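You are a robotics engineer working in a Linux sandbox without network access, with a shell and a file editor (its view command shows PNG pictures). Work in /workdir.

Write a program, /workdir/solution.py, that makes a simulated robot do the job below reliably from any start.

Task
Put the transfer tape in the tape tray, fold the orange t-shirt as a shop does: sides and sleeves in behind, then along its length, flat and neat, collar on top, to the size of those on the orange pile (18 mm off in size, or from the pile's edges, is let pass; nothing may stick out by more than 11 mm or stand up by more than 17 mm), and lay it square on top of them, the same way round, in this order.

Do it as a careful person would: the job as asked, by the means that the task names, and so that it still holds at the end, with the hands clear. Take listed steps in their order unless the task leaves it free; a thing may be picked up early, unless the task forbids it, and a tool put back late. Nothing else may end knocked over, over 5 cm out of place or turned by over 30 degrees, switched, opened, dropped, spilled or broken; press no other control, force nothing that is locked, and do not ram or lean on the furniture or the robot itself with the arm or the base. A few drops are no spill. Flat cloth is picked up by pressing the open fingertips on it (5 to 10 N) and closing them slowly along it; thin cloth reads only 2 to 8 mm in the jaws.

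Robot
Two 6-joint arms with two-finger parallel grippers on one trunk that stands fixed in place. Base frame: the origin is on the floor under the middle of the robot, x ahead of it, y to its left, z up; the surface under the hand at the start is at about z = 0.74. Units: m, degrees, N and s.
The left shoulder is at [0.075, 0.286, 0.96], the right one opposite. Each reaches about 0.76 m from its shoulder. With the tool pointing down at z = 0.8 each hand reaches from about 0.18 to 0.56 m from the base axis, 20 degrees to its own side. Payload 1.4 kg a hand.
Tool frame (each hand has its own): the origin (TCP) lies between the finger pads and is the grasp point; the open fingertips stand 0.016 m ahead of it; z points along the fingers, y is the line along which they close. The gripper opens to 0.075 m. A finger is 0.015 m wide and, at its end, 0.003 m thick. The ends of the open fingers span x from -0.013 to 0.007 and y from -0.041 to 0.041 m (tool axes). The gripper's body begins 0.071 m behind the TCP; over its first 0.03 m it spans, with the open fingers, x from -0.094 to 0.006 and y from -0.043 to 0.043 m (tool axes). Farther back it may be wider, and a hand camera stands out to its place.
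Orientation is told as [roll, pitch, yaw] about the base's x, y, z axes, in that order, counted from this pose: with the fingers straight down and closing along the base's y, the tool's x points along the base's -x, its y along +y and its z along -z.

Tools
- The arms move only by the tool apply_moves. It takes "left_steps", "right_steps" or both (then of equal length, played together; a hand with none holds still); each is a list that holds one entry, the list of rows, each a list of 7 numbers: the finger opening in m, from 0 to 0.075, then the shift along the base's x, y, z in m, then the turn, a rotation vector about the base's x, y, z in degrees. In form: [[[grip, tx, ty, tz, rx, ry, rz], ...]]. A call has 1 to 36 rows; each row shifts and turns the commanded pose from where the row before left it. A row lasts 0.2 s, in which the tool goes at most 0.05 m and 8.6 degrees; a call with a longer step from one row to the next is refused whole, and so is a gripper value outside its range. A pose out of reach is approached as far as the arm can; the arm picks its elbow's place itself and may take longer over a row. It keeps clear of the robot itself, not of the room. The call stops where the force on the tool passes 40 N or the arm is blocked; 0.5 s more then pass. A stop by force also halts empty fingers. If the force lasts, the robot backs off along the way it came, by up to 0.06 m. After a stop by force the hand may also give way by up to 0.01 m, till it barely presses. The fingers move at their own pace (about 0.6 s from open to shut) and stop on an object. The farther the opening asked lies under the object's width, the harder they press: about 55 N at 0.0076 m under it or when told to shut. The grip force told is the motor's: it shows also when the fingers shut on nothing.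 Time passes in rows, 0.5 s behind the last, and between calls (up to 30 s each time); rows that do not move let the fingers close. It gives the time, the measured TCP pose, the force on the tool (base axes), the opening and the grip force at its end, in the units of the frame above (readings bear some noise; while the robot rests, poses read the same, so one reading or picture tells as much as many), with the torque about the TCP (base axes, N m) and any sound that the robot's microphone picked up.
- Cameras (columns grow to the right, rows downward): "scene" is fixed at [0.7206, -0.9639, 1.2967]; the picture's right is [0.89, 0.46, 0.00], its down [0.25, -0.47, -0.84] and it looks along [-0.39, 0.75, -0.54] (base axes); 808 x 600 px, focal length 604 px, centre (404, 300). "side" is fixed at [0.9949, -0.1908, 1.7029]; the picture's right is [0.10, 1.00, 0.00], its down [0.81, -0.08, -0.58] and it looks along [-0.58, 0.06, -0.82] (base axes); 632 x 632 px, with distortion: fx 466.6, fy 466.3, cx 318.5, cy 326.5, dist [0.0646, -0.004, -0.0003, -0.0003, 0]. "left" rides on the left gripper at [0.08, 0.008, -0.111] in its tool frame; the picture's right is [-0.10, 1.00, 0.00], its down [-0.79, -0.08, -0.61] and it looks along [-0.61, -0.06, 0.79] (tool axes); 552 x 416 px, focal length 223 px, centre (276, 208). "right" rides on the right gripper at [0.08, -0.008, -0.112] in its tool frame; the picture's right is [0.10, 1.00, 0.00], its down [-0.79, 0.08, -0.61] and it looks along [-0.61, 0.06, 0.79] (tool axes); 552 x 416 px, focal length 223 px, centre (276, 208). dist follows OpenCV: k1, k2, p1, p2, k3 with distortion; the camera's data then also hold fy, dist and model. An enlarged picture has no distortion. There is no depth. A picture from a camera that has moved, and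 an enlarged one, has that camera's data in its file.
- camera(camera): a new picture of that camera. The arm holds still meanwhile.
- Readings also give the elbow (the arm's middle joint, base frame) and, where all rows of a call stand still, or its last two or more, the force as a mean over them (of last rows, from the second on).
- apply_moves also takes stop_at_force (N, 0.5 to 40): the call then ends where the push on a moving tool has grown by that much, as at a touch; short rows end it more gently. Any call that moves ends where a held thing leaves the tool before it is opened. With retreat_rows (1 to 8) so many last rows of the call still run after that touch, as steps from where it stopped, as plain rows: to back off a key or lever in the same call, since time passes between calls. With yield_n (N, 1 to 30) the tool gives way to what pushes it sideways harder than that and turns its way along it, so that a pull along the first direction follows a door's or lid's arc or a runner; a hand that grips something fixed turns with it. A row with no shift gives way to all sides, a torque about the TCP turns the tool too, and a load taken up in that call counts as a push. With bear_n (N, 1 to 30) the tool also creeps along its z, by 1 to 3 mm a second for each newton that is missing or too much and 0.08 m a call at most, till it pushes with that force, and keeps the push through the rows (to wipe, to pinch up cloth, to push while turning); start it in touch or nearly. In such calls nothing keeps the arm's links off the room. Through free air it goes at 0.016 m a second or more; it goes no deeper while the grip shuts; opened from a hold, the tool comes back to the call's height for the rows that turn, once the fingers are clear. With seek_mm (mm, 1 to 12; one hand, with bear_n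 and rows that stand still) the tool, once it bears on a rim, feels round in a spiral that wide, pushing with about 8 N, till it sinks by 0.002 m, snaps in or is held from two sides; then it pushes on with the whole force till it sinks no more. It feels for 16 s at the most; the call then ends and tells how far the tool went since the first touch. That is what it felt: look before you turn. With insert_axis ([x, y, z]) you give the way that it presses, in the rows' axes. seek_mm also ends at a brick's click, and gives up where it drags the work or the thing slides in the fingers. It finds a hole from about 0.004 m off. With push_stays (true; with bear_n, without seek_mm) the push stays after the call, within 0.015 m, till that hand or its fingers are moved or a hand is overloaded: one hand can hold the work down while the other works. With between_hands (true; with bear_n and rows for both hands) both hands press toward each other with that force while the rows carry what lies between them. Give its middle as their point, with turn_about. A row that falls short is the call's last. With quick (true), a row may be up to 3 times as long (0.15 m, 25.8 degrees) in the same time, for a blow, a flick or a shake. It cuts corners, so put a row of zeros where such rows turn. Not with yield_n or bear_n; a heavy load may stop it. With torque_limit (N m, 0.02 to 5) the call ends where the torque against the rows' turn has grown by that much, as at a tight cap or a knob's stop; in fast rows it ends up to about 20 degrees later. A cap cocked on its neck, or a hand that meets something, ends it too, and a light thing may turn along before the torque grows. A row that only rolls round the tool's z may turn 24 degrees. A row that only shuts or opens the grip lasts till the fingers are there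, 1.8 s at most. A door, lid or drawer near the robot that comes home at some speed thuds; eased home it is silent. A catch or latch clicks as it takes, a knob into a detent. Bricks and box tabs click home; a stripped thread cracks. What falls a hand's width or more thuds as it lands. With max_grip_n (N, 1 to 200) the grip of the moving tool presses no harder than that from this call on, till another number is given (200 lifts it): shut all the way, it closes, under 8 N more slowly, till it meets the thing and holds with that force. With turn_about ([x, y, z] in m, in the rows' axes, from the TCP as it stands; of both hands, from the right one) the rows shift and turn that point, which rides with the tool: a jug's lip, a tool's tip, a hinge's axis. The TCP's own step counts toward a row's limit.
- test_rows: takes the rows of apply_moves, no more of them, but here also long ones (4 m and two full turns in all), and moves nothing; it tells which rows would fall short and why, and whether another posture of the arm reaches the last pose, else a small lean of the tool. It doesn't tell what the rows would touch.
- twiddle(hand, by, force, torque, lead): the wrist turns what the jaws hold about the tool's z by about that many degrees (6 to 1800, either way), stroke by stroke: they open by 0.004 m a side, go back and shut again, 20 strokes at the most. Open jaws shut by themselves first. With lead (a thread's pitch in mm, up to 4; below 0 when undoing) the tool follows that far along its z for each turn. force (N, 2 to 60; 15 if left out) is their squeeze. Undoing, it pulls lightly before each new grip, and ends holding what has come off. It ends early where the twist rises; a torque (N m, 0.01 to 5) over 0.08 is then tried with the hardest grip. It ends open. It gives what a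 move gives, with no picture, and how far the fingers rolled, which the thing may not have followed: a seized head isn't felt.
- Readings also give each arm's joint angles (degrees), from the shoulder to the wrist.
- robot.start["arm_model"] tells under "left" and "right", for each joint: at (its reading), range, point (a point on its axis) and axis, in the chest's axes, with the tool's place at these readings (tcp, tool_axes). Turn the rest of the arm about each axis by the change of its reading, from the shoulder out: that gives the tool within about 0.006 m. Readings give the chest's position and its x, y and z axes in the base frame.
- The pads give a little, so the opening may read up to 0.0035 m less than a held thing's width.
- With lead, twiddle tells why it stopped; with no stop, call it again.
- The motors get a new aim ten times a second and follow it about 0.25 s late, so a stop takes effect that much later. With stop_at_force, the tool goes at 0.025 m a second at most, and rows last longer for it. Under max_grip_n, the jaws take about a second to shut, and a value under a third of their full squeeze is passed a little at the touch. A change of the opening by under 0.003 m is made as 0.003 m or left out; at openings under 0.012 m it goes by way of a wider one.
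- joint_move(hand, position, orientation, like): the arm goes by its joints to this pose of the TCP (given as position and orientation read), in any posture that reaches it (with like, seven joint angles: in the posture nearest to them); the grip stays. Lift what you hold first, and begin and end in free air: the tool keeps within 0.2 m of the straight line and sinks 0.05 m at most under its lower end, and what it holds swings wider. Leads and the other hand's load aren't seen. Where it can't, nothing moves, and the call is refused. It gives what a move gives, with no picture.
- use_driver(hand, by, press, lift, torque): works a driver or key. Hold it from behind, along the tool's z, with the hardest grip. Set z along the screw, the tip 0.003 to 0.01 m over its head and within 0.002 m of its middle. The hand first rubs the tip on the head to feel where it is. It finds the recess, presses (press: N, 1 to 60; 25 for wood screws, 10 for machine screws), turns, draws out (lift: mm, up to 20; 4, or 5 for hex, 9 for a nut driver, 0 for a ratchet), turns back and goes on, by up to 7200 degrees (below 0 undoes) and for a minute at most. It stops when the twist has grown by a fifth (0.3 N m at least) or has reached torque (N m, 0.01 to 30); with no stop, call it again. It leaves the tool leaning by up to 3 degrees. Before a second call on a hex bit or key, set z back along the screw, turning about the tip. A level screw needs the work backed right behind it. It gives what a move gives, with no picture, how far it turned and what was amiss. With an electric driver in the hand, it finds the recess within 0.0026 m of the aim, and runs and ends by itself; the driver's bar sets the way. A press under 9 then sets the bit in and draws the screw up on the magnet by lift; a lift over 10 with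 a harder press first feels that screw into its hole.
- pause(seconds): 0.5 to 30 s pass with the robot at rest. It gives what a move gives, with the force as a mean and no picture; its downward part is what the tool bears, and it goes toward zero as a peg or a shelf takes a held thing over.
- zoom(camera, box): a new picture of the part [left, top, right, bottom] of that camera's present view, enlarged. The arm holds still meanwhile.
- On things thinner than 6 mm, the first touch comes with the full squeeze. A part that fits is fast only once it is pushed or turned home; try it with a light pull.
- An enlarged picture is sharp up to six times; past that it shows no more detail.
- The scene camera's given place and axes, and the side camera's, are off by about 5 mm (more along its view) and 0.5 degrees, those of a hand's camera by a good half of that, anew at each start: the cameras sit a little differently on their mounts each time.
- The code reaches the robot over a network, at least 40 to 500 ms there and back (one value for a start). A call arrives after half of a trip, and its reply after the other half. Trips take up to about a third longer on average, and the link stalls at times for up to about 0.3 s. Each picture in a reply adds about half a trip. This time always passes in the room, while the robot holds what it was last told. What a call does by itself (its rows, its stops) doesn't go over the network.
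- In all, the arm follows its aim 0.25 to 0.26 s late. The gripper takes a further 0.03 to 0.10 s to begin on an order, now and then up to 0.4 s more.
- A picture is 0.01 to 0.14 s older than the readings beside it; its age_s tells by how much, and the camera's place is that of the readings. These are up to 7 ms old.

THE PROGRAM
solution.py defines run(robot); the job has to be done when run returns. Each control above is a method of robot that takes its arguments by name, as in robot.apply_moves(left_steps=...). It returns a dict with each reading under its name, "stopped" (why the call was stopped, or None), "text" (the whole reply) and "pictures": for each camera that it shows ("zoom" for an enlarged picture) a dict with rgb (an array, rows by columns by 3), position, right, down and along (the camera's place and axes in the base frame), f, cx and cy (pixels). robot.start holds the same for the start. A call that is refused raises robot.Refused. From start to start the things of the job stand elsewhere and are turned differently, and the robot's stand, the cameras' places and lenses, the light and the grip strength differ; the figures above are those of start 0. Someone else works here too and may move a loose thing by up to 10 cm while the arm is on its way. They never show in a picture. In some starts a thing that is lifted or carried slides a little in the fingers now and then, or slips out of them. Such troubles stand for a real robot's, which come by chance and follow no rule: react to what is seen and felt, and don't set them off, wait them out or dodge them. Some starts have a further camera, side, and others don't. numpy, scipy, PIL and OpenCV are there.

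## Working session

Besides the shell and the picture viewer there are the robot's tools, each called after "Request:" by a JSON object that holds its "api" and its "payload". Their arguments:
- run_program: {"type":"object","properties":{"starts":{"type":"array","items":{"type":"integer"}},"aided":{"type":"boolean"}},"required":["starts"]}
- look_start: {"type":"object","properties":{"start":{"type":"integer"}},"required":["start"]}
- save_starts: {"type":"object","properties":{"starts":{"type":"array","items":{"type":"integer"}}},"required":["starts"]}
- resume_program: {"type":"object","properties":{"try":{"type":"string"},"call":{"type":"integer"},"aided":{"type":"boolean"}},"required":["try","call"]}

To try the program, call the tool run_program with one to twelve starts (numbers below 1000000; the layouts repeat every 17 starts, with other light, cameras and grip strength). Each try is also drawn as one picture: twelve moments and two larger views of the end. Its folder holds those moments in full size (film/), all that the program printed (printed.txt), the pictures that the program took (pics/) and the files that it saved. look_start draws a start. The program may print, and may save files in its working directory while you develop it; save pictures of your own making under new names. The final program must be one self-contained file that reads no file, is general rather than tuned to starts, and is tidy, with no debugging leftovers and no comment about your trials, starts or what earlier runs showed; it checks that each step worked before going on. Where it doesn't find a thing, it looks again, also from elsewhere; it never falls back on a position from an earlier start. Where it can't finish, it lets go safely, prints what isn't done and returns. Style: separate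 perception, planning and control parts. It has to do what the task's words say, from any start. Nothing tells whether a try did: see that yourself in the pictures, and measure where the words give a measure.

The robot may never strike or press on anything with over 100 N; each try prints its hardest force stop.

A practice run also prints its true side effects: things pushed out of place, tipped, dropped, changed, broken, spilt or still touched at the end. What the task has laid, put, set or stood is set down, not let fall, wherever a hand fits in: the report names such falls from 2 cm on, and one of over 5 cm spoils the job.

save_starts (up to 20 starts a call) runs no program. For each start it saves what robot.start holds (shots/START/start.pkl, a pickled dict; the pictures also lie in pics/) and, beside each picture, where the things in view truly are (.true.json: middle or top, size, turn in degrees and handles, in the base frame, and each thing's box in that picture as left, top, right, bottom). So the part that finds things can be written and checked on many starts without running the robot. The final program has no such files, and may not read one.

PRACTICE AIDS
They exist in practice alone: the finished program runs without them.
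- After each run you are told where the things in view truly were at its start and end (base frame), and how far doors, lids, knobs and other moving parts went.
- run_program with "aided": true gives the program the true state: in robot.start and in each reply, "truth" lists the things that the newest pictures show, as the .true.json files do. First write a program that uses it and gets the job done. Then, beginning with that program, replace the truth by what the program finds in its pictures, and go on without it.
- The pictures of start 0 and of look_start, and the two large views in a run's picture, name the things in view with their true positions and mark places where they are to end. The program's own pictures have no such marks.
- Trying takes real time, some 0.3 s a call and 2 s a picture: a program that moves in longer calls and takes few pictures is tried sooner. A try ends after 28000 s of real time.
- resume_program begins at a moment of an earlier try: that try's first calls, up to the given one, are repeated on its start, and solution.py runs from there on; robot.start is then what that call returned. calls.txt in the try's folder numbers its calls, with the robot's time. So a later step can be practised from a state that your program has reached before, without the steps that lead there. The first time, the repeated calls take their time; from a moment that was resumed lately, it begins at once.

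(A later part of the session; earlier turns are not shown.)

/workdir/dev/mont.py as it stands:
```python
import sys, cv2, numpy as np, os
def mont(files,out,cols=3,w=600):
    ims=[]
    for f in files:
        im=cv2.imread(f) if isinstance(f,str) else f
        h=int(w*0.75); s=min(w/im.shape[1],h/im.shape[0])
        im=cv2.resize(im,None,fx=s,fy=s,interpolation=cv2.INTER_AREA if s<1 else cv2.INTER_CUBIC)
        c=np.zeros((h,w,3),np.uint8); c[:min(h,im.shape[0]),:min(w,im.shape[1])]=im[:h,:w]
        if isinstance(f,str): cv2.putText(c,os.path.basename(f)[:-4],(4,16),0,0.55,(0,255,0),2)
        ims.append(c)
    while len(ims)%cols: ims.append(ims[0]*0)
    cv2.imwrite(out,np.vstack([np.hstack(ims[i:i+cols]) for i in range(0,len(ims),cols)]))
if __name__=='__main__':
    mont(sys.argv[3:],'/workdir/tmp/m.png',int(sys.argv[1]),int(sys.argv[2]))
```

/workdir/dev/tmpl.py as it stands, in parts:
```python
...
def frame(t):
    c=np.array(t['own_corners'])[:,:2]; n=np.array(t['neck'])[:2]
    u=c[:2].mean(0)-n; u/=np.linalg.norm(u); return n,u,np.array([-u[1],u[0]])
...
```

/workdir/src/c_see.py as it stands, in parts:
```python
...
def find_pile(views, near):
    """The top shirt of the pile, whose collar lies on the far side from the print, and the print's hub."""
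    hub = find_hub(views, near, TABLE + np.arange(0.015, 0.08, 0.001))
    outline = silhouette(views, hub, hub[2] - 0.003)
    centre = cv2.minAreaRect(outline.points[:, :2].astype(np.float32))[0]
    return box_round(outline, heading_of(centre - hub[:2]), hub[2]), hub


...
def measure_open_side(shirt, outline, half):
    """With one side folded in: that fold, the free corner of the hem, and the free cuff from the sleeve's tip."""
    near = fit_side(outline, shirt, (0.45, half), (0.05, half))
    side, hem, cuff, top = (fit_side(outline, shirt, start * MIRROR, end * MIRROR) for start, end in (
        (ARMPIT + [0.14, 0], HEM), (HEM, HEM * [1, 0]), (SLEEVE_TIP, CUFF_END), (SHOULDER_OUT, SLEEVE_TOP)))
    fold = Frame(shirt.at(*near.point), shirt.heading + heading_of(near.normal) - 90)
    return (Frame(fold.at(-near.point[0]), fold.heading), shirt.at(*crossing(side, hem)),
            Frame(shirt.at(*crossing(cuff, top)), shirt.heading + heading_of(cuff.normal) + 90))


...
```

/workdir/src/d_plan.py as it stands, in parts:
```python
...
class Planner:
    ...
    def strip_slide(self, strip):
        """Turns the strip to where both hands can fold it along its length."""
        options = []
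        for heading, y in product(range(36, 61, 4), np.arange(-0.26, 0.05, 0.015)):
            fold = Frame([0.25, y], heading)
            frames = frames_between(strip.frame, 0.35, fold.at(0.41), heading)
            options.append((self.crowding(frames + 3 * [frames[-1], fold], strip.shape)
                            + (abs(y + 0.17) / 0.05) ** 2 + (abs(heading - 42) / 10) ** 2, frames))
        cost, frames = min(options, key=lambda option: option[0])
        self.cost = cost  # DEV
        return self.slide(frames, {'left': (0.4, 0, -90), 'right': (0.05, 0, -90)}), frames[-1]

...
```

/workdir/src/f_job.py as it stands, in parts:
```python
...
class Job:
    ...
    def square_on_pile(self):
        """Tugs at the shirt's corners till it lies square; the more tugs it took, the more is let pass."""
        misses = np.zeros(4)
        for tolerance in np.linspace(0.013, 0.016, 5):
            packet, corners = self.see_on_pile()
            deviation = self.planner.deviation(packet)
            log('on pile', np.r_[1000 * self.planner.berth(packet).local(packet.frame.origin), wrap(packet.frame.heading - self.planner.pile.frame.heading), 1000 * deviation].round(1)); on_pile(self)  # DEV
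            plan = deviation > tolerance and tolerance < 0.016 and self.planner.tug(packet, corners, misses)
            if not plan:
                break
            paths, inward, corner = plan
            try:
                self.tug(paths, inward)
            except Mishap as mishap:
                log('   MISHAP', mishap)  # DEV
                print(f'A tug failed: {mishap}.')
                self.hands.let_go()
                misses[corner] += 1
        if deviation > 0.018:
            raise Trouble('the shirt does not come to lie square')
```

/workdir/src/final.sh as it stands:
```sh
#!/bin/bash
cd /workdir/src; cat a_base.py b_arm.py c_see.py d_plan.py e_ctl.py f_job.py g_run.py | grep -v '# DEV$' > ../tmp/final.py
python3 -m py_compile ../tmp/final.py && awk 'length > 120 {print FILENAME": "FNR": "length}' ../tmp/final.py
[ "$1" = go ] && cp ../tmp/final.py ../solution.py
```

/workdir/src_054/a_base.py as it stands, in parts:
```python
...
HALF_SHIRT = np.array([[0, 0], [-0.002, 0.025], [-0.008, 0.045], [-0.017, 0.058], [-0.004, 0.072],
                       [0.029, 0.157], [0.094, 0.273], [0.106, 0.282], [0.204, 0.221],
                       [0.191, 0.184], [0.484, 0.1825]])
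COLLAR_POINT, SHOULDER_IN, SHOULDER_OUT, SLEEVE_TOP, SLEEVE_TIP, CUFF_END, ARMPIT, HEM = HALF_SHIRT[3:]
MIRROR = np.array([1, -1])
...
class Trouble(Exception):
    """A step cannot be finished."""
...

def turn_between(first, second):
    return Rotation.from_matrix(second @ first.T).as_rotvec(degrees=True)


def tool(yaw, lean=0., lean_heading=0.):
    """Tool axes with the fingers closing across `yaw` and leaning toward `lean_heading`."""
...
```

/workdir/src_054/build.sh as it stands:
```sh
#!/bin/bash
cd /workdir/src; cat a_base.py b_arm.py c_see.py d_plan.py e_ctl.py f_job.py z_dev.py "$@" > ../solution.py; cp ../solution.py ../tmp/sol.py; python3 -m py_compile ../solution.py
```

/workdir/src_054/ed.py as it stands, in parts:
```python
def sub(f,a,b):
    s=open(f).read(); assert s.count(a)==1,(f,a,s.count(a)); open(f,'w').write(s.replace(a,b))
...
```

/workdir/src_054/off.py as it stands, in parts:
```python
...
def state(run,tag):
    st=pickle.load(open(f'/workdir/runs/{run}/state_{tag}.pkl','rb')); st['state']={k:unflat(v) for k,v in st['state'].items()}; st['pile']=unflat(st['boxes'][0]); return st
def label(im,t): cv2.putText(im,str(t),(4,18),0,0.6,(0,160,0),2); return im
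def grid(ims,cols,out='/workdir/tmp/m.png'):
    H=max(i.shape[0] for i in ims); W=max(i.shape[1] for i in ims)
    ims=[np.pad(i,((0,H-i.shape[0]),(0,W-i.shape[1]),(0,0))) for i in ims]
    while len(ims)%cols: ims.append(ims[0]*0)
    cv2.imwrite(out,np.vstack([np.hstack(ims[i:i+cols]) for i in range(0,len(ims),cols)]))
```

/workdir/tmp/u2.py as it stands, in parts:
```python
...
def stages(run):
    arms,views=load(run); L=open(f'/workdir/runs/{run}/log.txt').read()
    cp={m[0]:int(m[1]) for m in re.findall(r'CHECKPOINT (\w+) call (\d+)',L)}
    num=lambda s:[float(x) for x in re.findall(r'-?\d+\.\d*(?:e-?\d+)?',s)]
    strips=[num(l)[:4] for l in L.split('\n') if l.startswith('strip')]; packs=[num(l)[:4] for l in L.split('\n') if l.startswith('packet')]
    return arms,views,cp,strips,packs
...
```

```bash
cd /workdir/src; cat > /tmp/e3.py <<'EOF'
import sys; sys.path.insert(0,'/workdir/src')
from ed import *
T='''def turn_between(first, second):
    return Rotation.from_matrix(second @ first.T).as_rotvec(degrees=True)


'''
sub('a_base.py',T,''); open('z_dev.py','a').write(T)
sub('a_base.py','COLLAR_POINT, SHOULDER_IN, SHOULDER_OUT, SLEEVE_TOP, SLEEVE_TIP, CUFF_END, ARMPIT, HEM = HALF_SHIRT[3:]','SHOULDER, SLEEVE_TOP, SLEEVE_TIP, CUFF_END, ARMPIT, HEM = HALF_SHIRT[5:]')
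sub('c_see.py','SHOULDER_OUT','SHOULDER')
sub('d_plan.py','''        cost, frames = min(options, key=lambda option: option[0])
        self.cost = cost  # DEV
''','''        frames = min(options, key=lambda option: option[0])[1]
''')
open('d_plan.py','a').write('\n')
sub('f_job.py','''        if deviation > 0.018:
            raise Trouble('the shirt does not come to lie square')
''','''        if deviation > 0.018:
            raise Trouble(f'the shirt lies {1000 * deviation:.0f} mm off the pile')
''')
EOF
python3 /tmp/e3.py; ./build.sh x1.py; cd ..; python3 - <<'EOF'
import sys; sys.path.insert(0,'/workdir/src'); sys.path.insert(0,'/workdir/tmp')
from off import *
from u2 import stages
sol.log=lambda *a:None
for s in (391,394,406):
    run=f'054_start{s}'; arms,views,cp,strips,packs=stages(run); st=state(run,'survey')
    vs=[v for v in views if v.call<=cp['survey']][-3:]
    b,h=find_pile(vs,st['pile'].frame.origin); print(h-st['state']['hub'],b[1:4],st['pile'][1:4])
EOF
cd src; ./final.sh go; python3 ../tmp/unused.py; tail -60 ../solution.py
```

```text
[ 0. -0.  0.] (np.float64(0.2309713508846649), np.float64(0.20668712032499736), np.float64(0.775)) (np.float64(0.2309713510613484), np.float64(0.2066871202116094), np.float64(0.775))
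[-0. -0.  0.] (np.float64(0.2325796262776617), np.float64(0.20830048590724565), np.float64(0.771)) (np.float64(0.23259365230539147), np.float64(0.2083170785530235), np.float64(0.771))
[ 0. -0.  0.] (np.float64(0.23392098727896876), np.float64(0.2099425158859631), np.float64(0.773)) (np.float64(0.2339209874077261), np.float64(0.20994251563441343), np.float64(0.773))
undefined set()

    # ---- the steps

    def fold_first_side(self):
        """Turns the shirt across, lifts it by the line of one fold and lays it face down with that side on its back."""
        shirt = self.slide_into_place(self.see_flat, self.planner.spin, Cloth(self.shirt, SHIRT, None))
        self.handle(self.see_flat, self.flip, shirt)

    def fold_second_side(self):
        self.handle(self.see_open_side, self.fold_side)

    def fold_in_half(self):
        """Lifts the strip by its shoulders and lays them on the hem, so that the collar comes on top."""
        self.handle(self.see_strip, self.fold_collar, self.slide_into_place(self.see_strip, self.planner.strip_slide))

    def lay_on_pile(self):
        self.handle(self.see_packet, self.drag, self.slide_into_place(self.see_packet, self.planner.packet_slide))

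    def square_on_pile(self):
        """Tugs at the shirt's corners till it lies square; the more tugs it took, the more is let pass."""
        misses = np.zeros(4)
        for tolerance in np.linspace(0.013, 0.016, 5):
            packet, corners = self.see_on_pile()
            deviation = self.planner.deviation(packet)
            plan = deviation > tolerance and tolerance < 0.016 and self.planner.tug(packet, corners, misses)
            if not plan:
                break
            paths, inward, corner = plan
            try:
                self.tug(paths, inward)
            except Mishap as mishap:
                print(f'A tug failed: {mishap}.')
                self.hands.let_go()
                misses[corner] += 1
        if deviation > 0.018:
            raise Trouble(f'the shirt lies {1000 * deviation:.0f} mm off the pile')



def run(robot):
    job = Job(robot)
    steps = {'find the things': job.survey,
             'put the tape in its tray': job.put_tape_away,
             'fold the first side in': job.fold_first_side,
             'fold the second side in': job.fold_second_side,
             'fold the shirt along its length': job.fold_in_half,
             'lay it on the pile': job.lay_on_pile,
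             'square it on the pile': job.square_on_pile}
    try:
        for name, step in list(steps.items()):
            step()
            print(f'Done: {name}.')
            del steps[name]
    except Exception as trouble:  # Whatever it is, the hands still have to let go.
        print(f'Stopped: {trouble}. Not done: {"; ".join(steps)}.')
    try:
        job.hands.let_go()
        job.hands.rest(HANDS)
    except robot.Refused as refusal:
        print(f'The hands could not be moved clear: {refusal}')
```

```bash
cd /workdir/src; sed -i '1d' g_run.py; ./final.sh go; grep -n -B4 "^def run" ../solution.py; cp ../solution.py ../tmp/final_055.py
```

```text
1548-        if deviation > 0.018:
1549-            raise Trouble(f'the shirt lies {1000 * deviation:.0f} mm off the pile')
1550-
1551-
1552:def run(robot):
```

Request:
{"api": "run_program", "payload": {"starts": [408,409,410,411,412,413,414,415,416,417,418,419]}}

```text
start 408: the program ran to its end; ended at 413 s after 300 calls; force stops 0; side effects: none; picture: runs/055_start408/film.png
truly, at the start (base frame, m): transfer tape middle [0.602, -0.542, 0.75], turned -166.0 degrees; tape tray top [0.5, 0.3, 0.744], turned -90.0 degrees; orange t-shirt middle [0.42, -0.09, 0.742], its own corners (two of the hem, then the upper outer ends) [[0.691, -0.255, 0.742], [0.667, 0.109, 0.743], [0.276, 0.176, 0.743], [0.311, -0.372, 0.743]], the middle of its top edge [0.196, -0.104, 0.742], 100% lying open; folded orange t-shirt middle [0.277, -0.566, 0.771], turned -91.0 degrees; folded orange t-shirt middle [0.275, -0.576, 0.75], turned -94.0 degrees; tape tray middle [0.5, 0.3, 0.754], turned -90.0 degrees
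truly, at the end (base frame, m): transfer tape middle [0.5, 0.297, 0.754], turned -65.0 degrees; tape tray top [0.5, 0.3, 0.744], turned -90.0 degrees; orange t-shirt middle [0.255, -0.571, 0.793], its own corners (two of the hem, then the upper outer ends) [[0.386, -0.542, 0.8], [0.394, -0.601, 0.794], [0.229, -0.537, 0.79], [0.267, -0.624, 0.795]], the middle of its top edge [0.363, -0.564, 0.787], 27% lying open; tape tray middle [0.5, 0.3, 0.754], turned -90.0 degrees; folded orange t-shirt middle [0.277, -0.567, 0.771], turned -91.0 degrees; folded orange t-shirt middle [0.275, -0.576, 0.75], turned -94.0 degrees
truly, parts that move: blue mailer tuck flap turns from 90 (shut) to 0 (open) degrees: -0 at the start, -0 to -0 on the way, -0 at the end
Done: find the things.
Done: put the tape in its tray.
Done: fold the first side in.
Done: fold the second side in.
Done: fold the shirt along its length.
Done: lay it on the pile.
Done: square it on the pile.

start 409: the program ran to its end; ended at 425 s after 281 calls; force stops 0; side effects: none; picture: runs/055_start409/film.png
truly, at the start (base frame, m): transfer tape middle [0.598, -0.54, 0.75], turned -159.0 degrees; tape tray top [0.5, 0.35, 0.744], turned -90.0 degrees; orange t-shirt middle [0.428, -0.033, 0.742], its own corners (two of the hem, then the upper outer ends) [[0.699, -0.198, 0.742], [0.675, 0.166, 0.743], [0.283, 0.233, 0.743], [0.32, -0.315, 0.742]], the middle of its top edge [0.204, -0.047, 0.742], 100% lying open; folded orange t-shirt middle [0.317, -0.503, 0.771], turned -100.0 degrees; folded orange t-shirt middle [0.314, -0.517, 0.75], turned -103.0 degrees; tape tray middle [0.5, 0.35, 0.754], turned -90.0 degrees
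truly, at the end (base frame, m): transfer tape middle [0.499, 0.348, 0.754], turned -57.0 degrees; tape tray top [0.5, 0.35, 0.744], turned -90.0 degrees; orange t-shirt middle [0.297, -0.506, 0.794], its own corners (two of the hem, then the upper outer ends) [[0.436, -0.505, 0.798], [0.425, -0.565, 0.795], [0.281, -0.462, 0.791], [0.265, -0.514, 0.791]], the middle of its top edge [0.404, -0.529, 0.787], 29% lying open; folded orange t-shirt middle [0.317, -0.504, 0.771], turned -100.0 degrees; folded orange t-shirt middle [0.314, -0.517, 0.75], turned -103.0 degrees; tape tray middle [0.5, 0.35, 0.754], turned -90.0 degrees
Done: find the things.
Done: put the tape in its tray.
Done: fold the first side in.
Done: fold the second side in.
Done: fold the shirt along its length.
Done: lay it on the pile.
Done: square it on the pile.

start 410: the program ran to its end; ended at 418 s after 308 calls; force stops 0; side effects: none; picture: runs/055_start410/film.png
truly, at the start (base frame, m): transfer tape middle [0.535, -0.489, 0.75], turned 7.0 degrees; tape tray top [0.5, 0.3, 0.744], turned -90.0 degrees; orange t-shirt middle [0.409, -0.115, 0.742], its own corners (two of the hem, then the upper outer ends) [[0.66, -0.309, 0.742], [0.677, 0.056, 0.743], [0.295, 0.165, 0.743], [0.27, -0.383, 0.743]], the middle of its top edge [0.185, -0.104, 0.742], 100% lying open; folded orange t-shirt middle [0.33, -0.535, 0.771], turned -100.0 degrees; folded orange t-shirt middle [0.327, -0.55, 0.75], turned -102.0 degrees; tape tray middle [0.5, 0.3, 0.754], turned -90.0 degrees
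truly, at the end (base frame, m): transfer tape middle [0.496, 0.297, 0.754], turned 107.0 degrees; tape tray top [0.5, 0.3, 0.744], turned -90.0 degrees; orange t-shirt middle [0.313, -0.535, 0.793], its own corners (two of the hem, then the upper outer ends) [[0.458, -0.517, 0.789], [0.446, -0.587, 0.797], [0.305, -0.511, 0.792], [0.312, -0.583, 0.797]], the middle of its top edge [0.417, -0.548, 0.787], 28% lying open; folded orange t-shirt middle [0.33, -0.535, 0.771], turned -100.0 degrees; tape tray middle [0.5, 0.3, 0.754], turned -90.0 degrees; folded orange t-shirt middle [0.327, -0.55, 0.75], turned -102.0 degrees
Done: find the things.
Done: put the tape in its tray.
Done: fold the first side in.
Done: fold the second side in.
Done: fold the shirt along its length.
Done: lay it on the pile.
Done: square it on the pile.

start 411: the program ran to its end; ended at 428 s after 302 calls; force stops 0; side effects: none; picture: runs/055_start411/film.png
truly, at the start (base frame, m): transfer tape middle [0.529, -0.421, 0.75], turned -23.0 degrees; tape tray top [0.5, 0.45, 0.744], turned -90.0 degrees; orange t-shirt middle [0.429, 0.049, 0.742], its own corners (two of the hem, then the upper outer ends) [[0.678, -0.147, 0.742], [0.698, 0.217, 0.743], [0.318, 0.331, 0.743], [0.287, -0.217, 0.743]], the middle of its top edge [0.205, 0.062, 0.742], 100% lying open; folded orange t-shirt middle [0.318, -0.399, 0.771], turned -82.0 degrees; folded orange t-shirt middle [0.32, -0.402, 0.75], turned -85.0 degrees; tape tray middle [0.5, 0.45, 0.754], turned -90.0 degrees
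truly, at the end (base frame, m): transfer tape middle [0.508, 0.408, 0.769], turned 4.0 degrees; tape tray top [0.5, 0.449, 0.744], turned -90.0 degrees; orange t-shirt middle [0.304, -0.407, 0.793], its own corners (two of the hem, then the upper outer ends) [[0.434, -0.359, 0.788], [0.435, -0.429, 0.793], [0.292, -0.455, 0.799], [0.271, -0.424, 0.797]], the middle of its top edge [0.418, -0.396, 0.787], 29% lying open; folded orange t-shirt middle [0.318, -0.4, 0.771], turned -82.0 degrees; folded orange t-shirt middle [0.32, -0.402, 0.75], turned -85.0 degrees; tape tray middle [0.5, 0.449, 0.754], turned -90.0 degrees
truly, parts that move: blue mailer tuck flap turns from 90 (shut) to 0 (open) degrees: -0 at the start, -0 to -0 on the way, -0 at the end
Done: find the things.
Done: put the tape in its tray.
Done: fold the first side in.
Done: fold the second side in.
Done: fold the shirt along its length.
Done: lay it on the pile.
Done: square it on the pile.

start 412: the program ran to its end; ended at 427 s after 292 calls; force stops 0; side effects: none; picture: runs/055_start412/film.png
truly, at the start (base frame, m): transfer tape middle [0.505, -0.285, 0.75], turned -176.0 degrees; tape tray top [0.55, 0.35, 0.744], turned -90.0 degrees; orange t-shirt middle [0.415, -0.042, 0.742], its own corners (two of the hem, then the upper outer ends) [[0.678, -0.219, 0.742], [0.671, 0.145, 0.743], [0.283, 0.229, 0.743], [0.294, -0.319, 0.743]], the middle of its top edge [0.191, -0.047, 0.742], 100% lying open; folded orange t-shirt middle [0.359, -0.536, 0.771], turned -88.0 degrees; folded orange t-shirt middle [0.357, -0.544, 0.75], turned -91.0 degrees; tape tray middle [0.55, 0.35, 0.754], turned -90.0 degrees
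truly, at the end (base frame, m): transfer tape middle [0.545, 0.353, 0.754], turned -95.0 degrees; tape tray top [0.55, 0.35, 0.744], turned -90.0 degrees; orange t-shirt middle [0.338, -0.532, 0.794], its own corners (two of the hem, then the upper outer ends) [[0.47, -0.501, 0.799], [0.472, -0.557, 0.793], [0.343, -0.523, 0.786], [0.297, -0.503, 0.799]], the middle of its top edge [0.447, -0.516, 0.794], 29% lying open; folded orange t-shirt middle [0.359, -0.536, 0.771], turned -88.0 degrees; folded orange t-shirt middle [0.357, -0.544, 0.75], turned -91.0 degrees; tape tray middle [0.55, 0.35, 0.754], turned -90.0 degrees
Done: find the things.
Done: put the tape in its tray.
Done: fold the first side in.
Done: fold the second side in.
Done: fold the shirt along its length.
Done: lay it on the pile.
Done: square it on the pile.

start 413: the program ran to its end; ended at 438 s after 279 calls; force stops 0; side effects: none; picture: runs/055_start413/film.png
truly, at the start (base frame, m): transfer tape middle [0.646, -0.336, 0.75], turned 9.0 degrees; tape tray top [0.5, 0.45, 0.744], turned -90.0 degrees; orange t-shirt middle [0.438, 0.077, 0.742], its own corners (two of the hem, then the upper outer ends) [[0.689, -0.117, 0.742], [0.706, 0.247, 0.743], [0.324, 0.357, 0.743], [0.298, -0.191, 0.743]], the middle of its top edge [0.214, 0.088, 0.742], 100% lying open; folded orange t-shirt middle [0.312, -0.408, 0.771], turned -77.0 degrees; folded orange t-shirt middle [0.315, -0.409, 0.75], turned -80.0 degrees; tape tray middle [0.5, 0.45, 0.754], turned -90.0 degrees
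truly, at the end (base frame, m): transfer tape middle [0.497, 0.45, 0.754], turned 109.0 degrees; tape tray top [0.5, 0.45, 0.744], turned -90.0 degrees; orange t-shirt middle [0.293, -0.408, 0.794], its own corners (two of the hem, then the upper outer ends) [[0.415, -0.361, 0.797], [0.423, -0.416, 0.795], [0.277, -0.37, 0.79], [0.259, -0.431, 0.79]], the middle of its top edge [0.401, -0.387, 0.788], 27% lying open; folded orange t-shirt middle [0.312, -0.408, 0.771], turned -77.0 degrees; folded orange t-shirt middle [0.315, -0.409, 0.75], turned -80.0 degrees; tape tray middle [0.5, 0.45, 0.754], turned -90.0 degrees
truly, parts that move: blue mailer tuck flap turns from 90 (shut) to 0 (open) degrees: -0 at the start, -0 to -0 on the way, -0 at the end
Done: find the things.
Done: put the tape in its tray.
Done: fold the first side in.
Done: fold the second side in.
Done: fold the shirt along its length.
Done: lay it on the pile.
Done: square it on the pile.

start 414: the program ran to its end; ended at 454 s after 278 calls; force stops 0; side effects: none; picture: runs/055_start414/film.png
truly, at the start (base frame, m): transfer tape middle [0.664, -0.461, 0.75], turned -137.0 degrees; tape tray top [0.55, 0.3, 0.744], turned -90.0 degrees; orange t-shirt middle [0.412, -0.116, 0.742], its own corners (two of the hem, then the upper outer ends) [[0.684, -0.28, 0.742], [0.658, 0.084, 0.743], [0.266, 0.149, 0.742], [0.305, -0.398, 0.743]], the middle of its top edge [0.188, -0.131, 0.742], 100% lying open; folded orange t-shirt middle [0.391, -0.541, 0.771], turned -69.0 degrees; folded orange t-shirt middle [0.394, -0.545, 0.75], turned -72.0 degrees; tape tray middle [0.55, 0.3, 0.754], turned -90.0 degrees
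truly, at the end (base frame, m): transfer tape middle [0.544, 0.301, 0.754], turned -43.0 degrees; tape tray top [0.55, 0.3, 0.744], turned -90.0 degrees; orange t-shirt middle [0.374, -0.544, 0.793], its own corners (two of the hem, then the upper outer ends) [[0.486, -0.468, 0.791], [0.517, -0.533, 0.797], [0.351, -0.526, 0.789], [0.371, -0.58, 0.793]], the middle of its top edge [0.479, -0.516, 0.788], 29% lying open; folded orange t-shirt middle [0.391, -0.541, 0.771], turned -69.0 degrees; folded orange t-shirt middle [0.394, -0.545, 0.75], turned -72.0 degrees; tape tray middle [0.55, 0.3, 0.754], turned -90.0 degrees
Done: find the things.
Done: put the tape in its tray.
Done: fold the first side in.
Done: fold the second side in.
Done: fold the shirt along its length.
Done: lay it on the pile.
Done: square it on the pile.

start 415: the program ran to its end; ended at 412 s after 273 calls; force stops 0; side effects: none; picture: runs/055_start415/film.png
truly, at the start (base frame, m): transfer tape middle [0.439, -0.358, 0.75], turned -157.0 degrees; tape tray top [0.5, 0.3, 0.744], turned -90.0 degrees; orange t-shirt middle [0.418, -0.103, 0.742], its own corners (two of the hem, then the upper outer ends) [[0.674, -0.29, 0.742], [0.681, 0.074, 0.743], [0.297, 0.174, 0.743], [0.286, -0.375, 0.743]], the middle of its top edge [0.194, -0.099, 0.742], 100% lying open; tape tray middle [0.5, 0.3, 0.754], turned -90.0 degrees
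truly, at the end (base frame, m): transfer tape middle [0.496, 0.301, 0.754], turned -74.0 degrees; tape tray top [0.5, 0.3, 0.744], turned -90.0 degrees; orange t-shirt middle [0.297, -0.545, 0.793], its own corners (two of the hem, then the upper outer ends) [[0.421, -0.495, 0.799], [0.43, -0.559, 0.793], [0.261, -0.535, 0.793], [0.322, -0.586, 0.795]], the middle of its top edge [0.403, -0.522, 0.789], 27% lying open; folded orange t-shirt middle [0.32, -0.545, 0.771], turned -83.0 degrees; tape tray middle [0.5, 0.3, 0.754], turned -90.0 degrees; folded orange t-shirt middle [0.322, -0.548, 0.75], turned -85.0 degrees
Done: find the things.
Done: put the tape in its tray.
Done: fold the first side in.
Done: fold the second side in.
Done: fold the shirt along its length.
Done: lay it on the pile.
Done: square it on the pile.

start 416: the program ran to its end; ended at 477 s after 274 calls; force stops 0; side effects: none; picture: runs/055_start416/film.png
truly, at the start (base frame, m): transfer tape middle [0.534, -0.359, 0.75], turned -86.0 degrees; tape tray top [0.55, 0.5, 0.744], turned -90.0 degrees; orange t-shirt middle [0.475, 0.08, 0.742], its own corners (two of the hem, then the upper outer ends) [[0.741, -0.094, 0.742], [0.728, 0.27, 0.743], [0.339, 0.35, 0.743], [0.357, -0.199, 0.743]], the middle of its top edge [0.251, 0.072, 0.742], 100% lying open; folded orange t-shirt middle [0.322, -0.356, 0.771], turned -84.0 degrees; folded orange t-shirt middle [0.324, -0.36, 0.75], turned -86.0 degrees
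truly, at the end (base frame, m): transfer tape middle [0.542, 0.496, 0.754], turned 23.0 degrees; tape tray top [0.55, 0.5, 0.744], turned -90.0 degrees; orange t-shirt middle [0.305, -0.363, 0.792], its own corners (two of the hem, then the upper outer ends) [[0.421, -0.325, 0.794], [0.43, -0.393, 0.791], [0.314, -0.311, 0.792], [0.329, -0.411, 0.795]], the middle of its top edge [0.421, -0.347, 0.788], 27% lying open; folded orange t-shirt middle [0.322, -0.356, 0.771], turned -84.0 degrees; folded orange t-shirt middle [0.324, -0.36, 0.75], turned -86.0 degrees; tape tray middle [0.55, 0.5, 0.754], turned -90.0 degrees
Done: find the things.
Done: put the tape in its tray.
Done: fold the first side in.
Done: fold the second side in.
Done: fold the shirt along its length.
Done: lay it on the pile.
Done: square it on the pile.

start 417: the program ran to its end; ended at 465 s after 309 calls; force stops 0; side effects: none; picture: runs/055_start417/film.png
truly, at the start (base frame, m): transfer tape middle [0.56, -0.242, 0.75], turned 8.0 degrees; tape tray top [0.5, 0.5, 0.744], turned -90.0 degrees; orange t-shirt middle [0.417, 0.114, 0.742], its own corners (two of the hem, then the upper outer ends) [[0.688, -0.051, 0.742], [0.665, 0.313, 0.743], [0.273, 0.38, 0.743], [0.308, -0.167, 0.743]], the middle of its top edge [0.193, 0.1, 0.742], 100% lying open; folded orange t-shirt middle [0.347, -0.329, 0.771], turned -95.0 degrees; folded orange t-shirt middle [0.344, -0.342, 0.75], turned -98.0 degrees; tape tray middle [0.5, 0.5, 0.754], turned -90.0 degrees
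truly, at the end (base frame, m): transfer tape middle [0.498, 0.498, 0.754], turned 102.0 degrees; tape tray top [0.5, 0.5, 0.744], turned -90.0 degrees; orange t-shirt middle [0.33, -0.328, 0.792], its own corners (two of the hem, then the upper outer ends) [[0.457, -0.309, 0.797], [0.449, -0.368, 0.793], [0.342, -0.275, 0.794], [0.336, -0.386, 0.795]], the middle of its top edge [0.446, -0.338, 0.788], 27% lying open; folded orange t-shirt middle [0.347, -0.329, 0.771], turned -95.0 degrees; folded orange t-shirt middle [0.344, -0.342, 0.75], turned -98.0 degrees; tape tray middle [0.5, 0.5, 0.754], turned -90.0 degrees
Done: find the things.
Done: put the tape in its tray.
Done: fold the first side in.
Done: fold the second side in.
Done: fold the shirt along its length.
Done: lay it on the pile.
Done: square it on the pile.

start 418: the program ran to its end; ended at 466 s after 331 calls; force stops 0; side effects: none; picture: runs/055_start418/film.png
truly, at the start (base frame, m): transfer tape middle [0.537, -0.424, 0.75], turned -27.0 degrees; tape tray top [0.5, 0.4, 0.744], turned -90.0 degrees; orange t-shirt middle [0.416, 0.002, 0.742], its own corners (two of the hem, then the upper outer ends) [[0.653, -0.209, 0.742], [0.695, 0.153, 0.743], [0.322, 0.289, 0.743], [0.259, -0.256, 0.743]], the middle of its top edge [0.194, 0.028, 0.742], 100% lying open; folded orange t-shirt middle [0.291, -0.441, 0.771], turned -93.0 degrees; folded orange t-shirt middle [0.289, -0.453, 0.75], turned -96.0 degrees
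truly, at the end (base frame, m): transfer tape middle [0.502, 0.399, 0.754], turned 85.0 degrees; tape tray top [0.5, 0.4, 0.744], turned -90.0 degrees; orange t-shirt middle [0.27, -0.434, 0.795], its own corners (two of the hem, then the upper outer ends) [[0.403, -0.436, 0.798], [0.391, -0.491, 0.792], [0.274, -0.407, 0.79], [0.239, -0.439, 0.791]], the middle of its top edge [0.379, -0.447, 0.791], 28% lying open; folded orange t-shirt middle [0.291, -0.441, 0.771], turned -93.0 degrees; folded orange t-shirt middle [0.288, -0.453, 0.75], turned -96.0 degrees; tape tray middle [0.5, 0.4, 0.754], turned -90.0 degrees
truly, parts that move: blue mailer tuck flap turns from 90 (shut) to 0 (open) degrees: -0 at the start, -0 to -0 on the way, -0 at the end
Done: find the things.
Done: put the tape in its tray.
Done: fold the first side in.
Done: fold the second side in.
Done: fold the shirt along its length.
Done: lay it on the pile.
Done: square it on the pile.

start 419: the program ran to its end; ended at 453 s after 301 calls; force stops 0; side effects: none; picture: runs/055_start419/film.png
truly, at the start (base frame, m): transfer tape middle [0.533, -0.294, 0.75], turned 25.0 degrees; tape tray top [0.5, 0.5, 0.744], turned -90.0 degrees; orange t-shirt middle [0.422, 0.114, 0.742], its own corners (two of the hem, then the upper outer ends) [[0.7, -0.04, 0.742], [0.661, 0.323, 0.743], [0.267, 0.373, 0.743], [0.325, -0.172, 0.743]], the middle of its top edge [0.199, 0.09, 0.742], 100% lying open; folded orange t-shirt middle [0.288, -0.376, 0.771], turned -90.0 degrees; folded orange t-shirt middle [0.285, -0.384, 0.75], turned -92.0 degrees; tape tray middle [0.5, 0.5, 0.754], turned -90.0 degrees
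truly, at the end (base frame, m): transfer tape middle [0.5, 0.5, 0.754], turned 128.0 degrees; orange t-shirt middle [0.28, -0.382, 0.793], its own corners (two of the hem, then the upper outer ends) [[0.413, -0.359, 0.784], [0.41, -0.407, 0.794], [0.266, -0.354, 0.797], [0.281, -0.436, 0.794]], the middle of its top edge [0.387, -0.389, 0.79], 27% lying open; folded orange t-shirt middle [0.288, -0.376, 0.771], turned -90.0 degrees; folded orange t-shirt middle [0.285, -0.384, 0.75], turned -92.0 degrees; tape tray middle [0.5, 0.5, 0.754], turned -90.0 degrees
Done: find the things.
Done: put the tape in its tray.
Done: fold the first side in.
A try failed: the cloth cannot be pinched up.
Done: fold the second side in.
Done: fold the shirt along its length.
Done: lay it on the pile.
Done: square it on the pile.
```

```bash
cd /workdir; ls runs/055_start411/pics | grep png | tr '\n' ' '; sed -n 55,105p runs/055_start411/calls.txt | cut -c1-200; cat runs/055_start411/pics/$(ls runs/055_start411/pics | grep json | tail -1)
```

```text
000_left.png 000_right.png 000_scene.png 000_side.png 003_left.png 004_right.png 008_left.png 009_right.png 014_left.png 015_right.png 019_left.png 020_right.png 023_left.png 024_right.png 028_left.png 029_right.png 033_left.png 034_right.png 038_left.png 039_right.png 044_left.png 045_right.png 049_right.png 053_right.png 056_right.png 061_left.png 066_right.png 080_right.png 084_left.png 085_right.png 088_left.png 089_right.png 096_left.png 101_right.png 119_right.png 124_left.png 127_left.png 139_left.png 147_left.png 151_left.png 155_left.png 156_right.png 167_left.png 168_right.png 172_left.png 173_right.png 177_left.png 178_right.png 196_left.png 197_right.png 200_left.png 201_right.png 204_left.png 205_right.png 222_left.png 223_right.png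 227_left.png 228_right.png 231_left.png 232_right.png 242_left.png 243_right.png 246_left.png 247_right.png 252_left.png 253_right.png 263_left.png 264_right.png 275_right.png 278_right.png 281_right.png 284_right.png 294_right.png 297_right.png 300_right.png 305_right.png 309_right.png 324_left.png 337_right.png 340_right.png 343_right.png 55 69.3 s camera
56 70.6 s apply_moves
57 71.5 s apply_moves
58 72.5 s apply_moves
59 75.0 s apply_moves
60 76.9 s apply_moves
61 80.4 s apply_moves
62 81.7 s apply_moves
63 82.8 s apply_moves
64 83.8 s apply_moves
65 84.9 s pause
66 85.0 s camera
67 87.8 s apply_moves
68 89.0 s pause
69 89.1 s camera
70 89.3 s camera
71 91.5 s apply_moves
72 92.7 s pause
73 92.8 s camera
74 93.0 s camera
75 94.8 s apply_moves
76 97.1 s apply_moves
77 98.2 s pause
78 99.3 s pause
79 99.5 s camera
80 102.1 s apply_moves
81 104.8 s apply_moves
82 105.9 s pause
83 106.0 s camera
84 107.3 s apply_moves
85 108.2 s apply_moves
86 109.3 s apply_moves
87 111.9 s apply_moves
88 113.2 s apply_moves
89 114.0 s apply_moves
90 117.5 s apply_moves
91 118.8 s apply_moves
92 120.6 s apply_moves
93 121.7 s apply_moves
94 122.7 s apply_moves
95 124.1 s apply_moves
96 125.3 s pause
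97 126.4 s pause
98 126.6 s camera
99 129.1 s apply_moves
100 131.6 s apply_moves
101 132.7 s pause
102 132.9 s camera
103 135.9 s apply_moves
104 137.0 s pause
105 137.1 s camera
{"position": [0.2576, -0.4703, 1.0783], "right": [0.9819, -0.0722, 0.1751], "down": [-0.0914, -0.9903, 0.1046], "along": [0.1658, -0.1187, -0.979], "f": 223.3, "cx": 276.0, "cy": 208.0, "age_s": 0.023}
```

View /workdir/runs/055_start411/film.png

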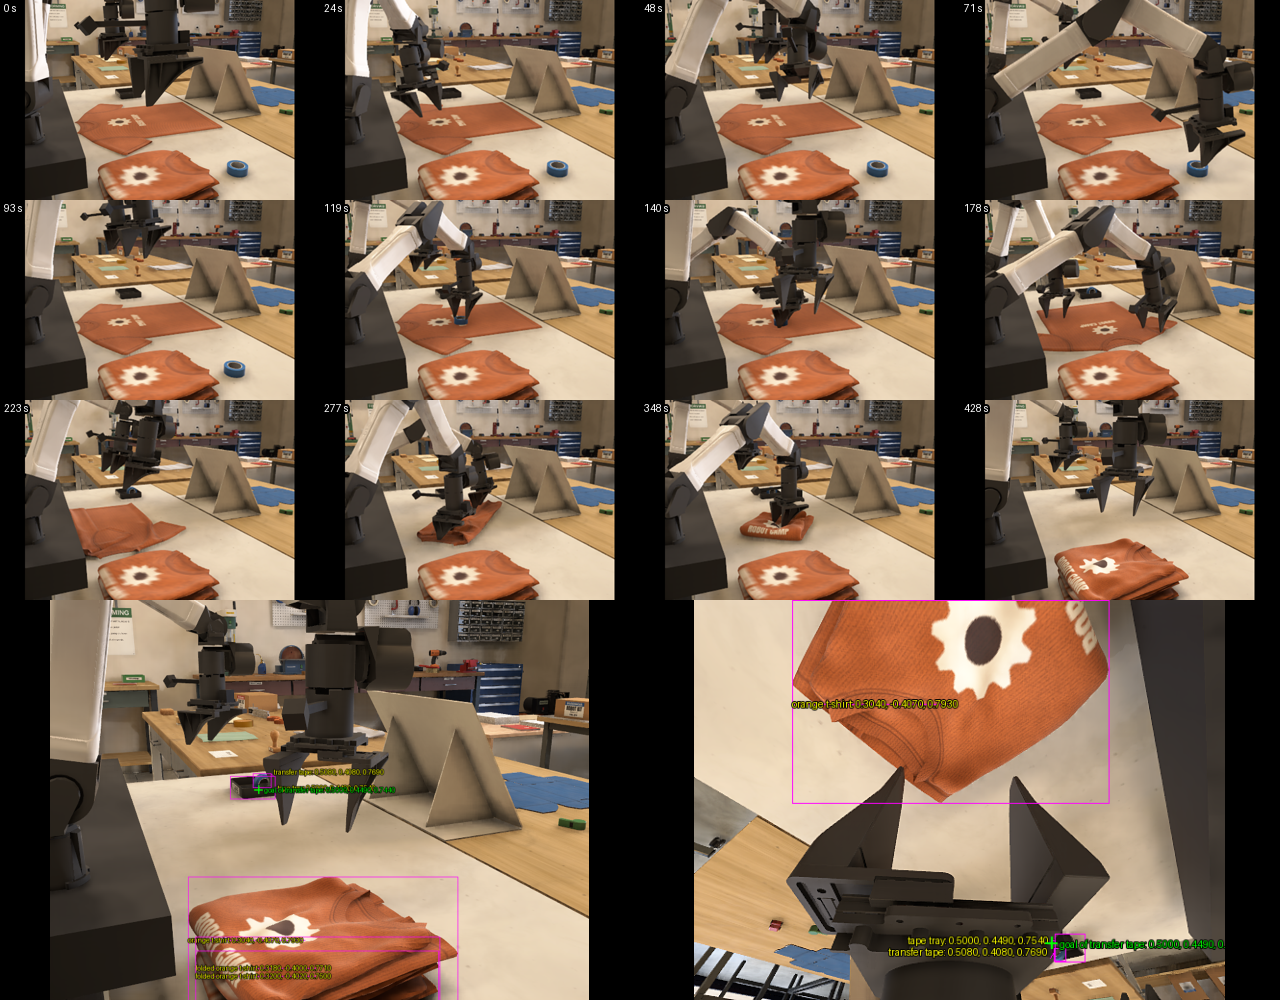

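```bash
cd /workdir; P=runs/055_start411/pics; python3 dev/mont.py 4 460 $P/066_right.png $P/080_right.png $P/101_right.png $P/119_right.png $P/127_left.png $P/139_left.png $P/147_left.png $P/151_left.png; sed -n 106,132p runs/055_start411/calls.txt | tr '\n' ';'
```

```text
106 138.5 s apply_moves;107 139.5 s apply_moves;108 140.4 s apply_moves;109 142.8 s apply_moves;110 144.2 s apply_moves;111 145.1 s apply_moves;112 149.0 s apply_moves;113 150.1 s pause;114 151.3 s pause;115 151.4 s camera;116 152.5 s apply_moves;117 154.4 s apply_moves;118 155.6 s apply_moves;119 156.7 s apply_moves;120 158.0 s apply_moves;121 159.2 s pause;122 159.3 s camera;123 160.4 s apply_moves;124 161.6 s pause;125 162.8 s pause;126 162.9 s camera;127 166.9 s apply_moves;128 168.1 s pause;129 168.2 s camera;130 168.4 s camera;131 169.8 s apply_moves;132 170.9 s apply_moves;
```

View /workdir/tmp/m.png

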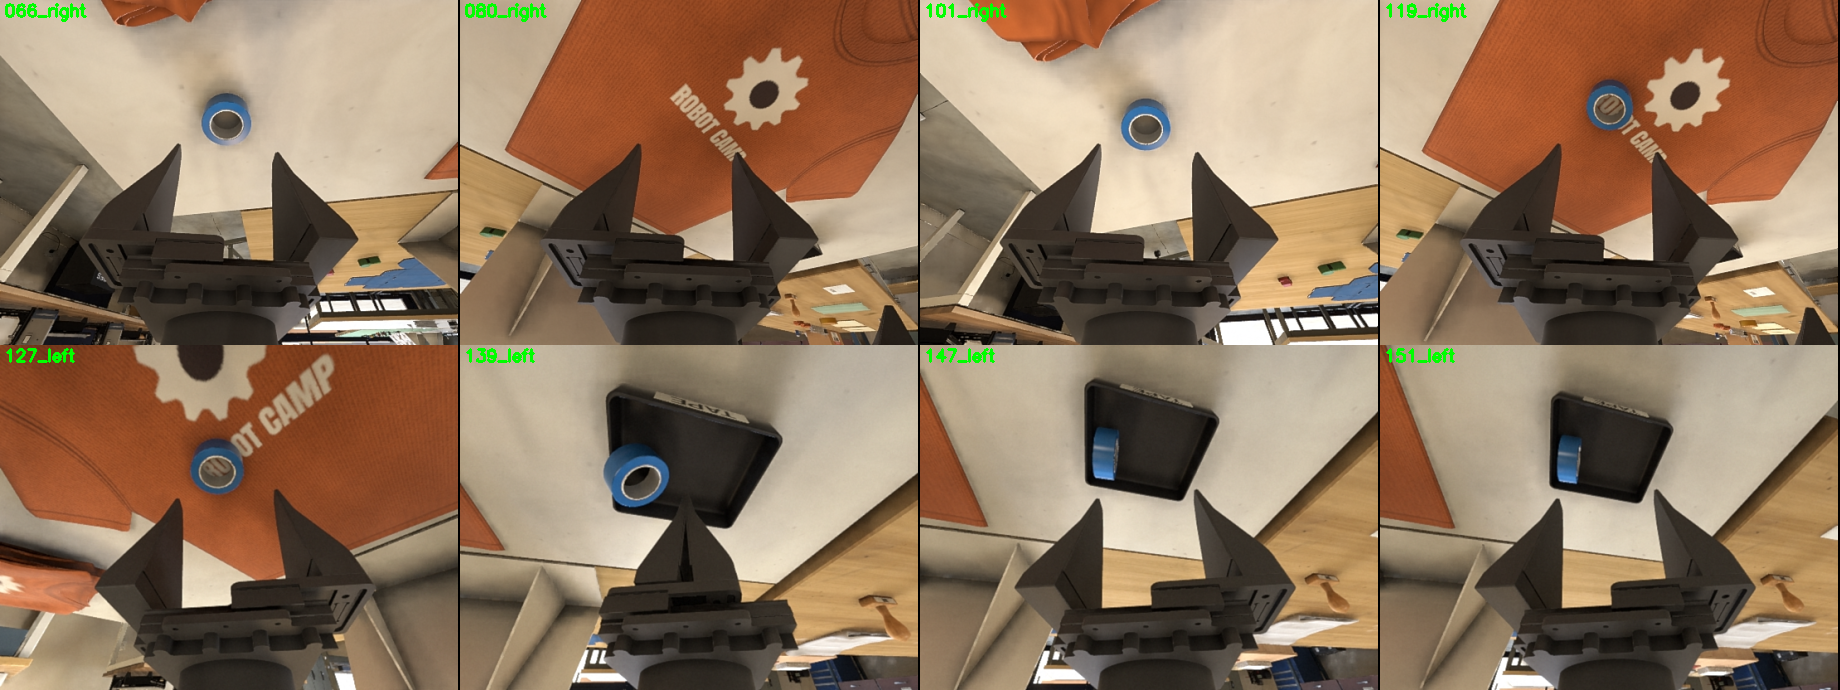

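```bash
cd /workdir; ls runs/055_start408 runs/055_start408/film; cat > tmp/f1.py <<'EOF'
import sys,glob,json,cv2,numpy as np
sys.path.insert(0,'/workdir/src')
from off import grid,label
ims=[]
for d in sorted(sum([glob.glob(f'/workdir/runs/{r}_start*') for r in sys.argv[1:]],[])):
    f=sorted(glob.glob(d+'/pics/*_right.png'))[-2]; im=cv2.imread(f); b,g,r=[im[...,i].astype(float) for i in range(3)]
    m=((r-g)/(r+g+8)>0.22).astype(np.uint8); m[260:]=0
    n,lab,st,c=cv2.connectedComponentsWithStats(m); k=1+st[1:,4].argmax(); x,y,w,h=st[k,:4]; s=max(w,h)*0.56
    M=np.array([[1,0,-(x+w/2-s)],[0,1,-(y+h/2-s)]])*(400/(2*s))
    ims.append(label(cv2.warpAffine(im,M,(400,400),flags=cv2.INTER_CUBIC),d.split('start')[-1]))
grid(ims,4)
EOF
python3 tmp/f1.py 055
```

```text
runs/055_start408:
calls.txt
film
film.png
pics
printed.txt
solution.py

runs/055_start408/film:
00_0s.png
01_23s.png
02_39s.png
03_64s.png
04_88s.png
05_113s.png
06_138s.png
07_180s.png
08_230s.png
09_286s.png
10_338s.png
11_413s.png
```

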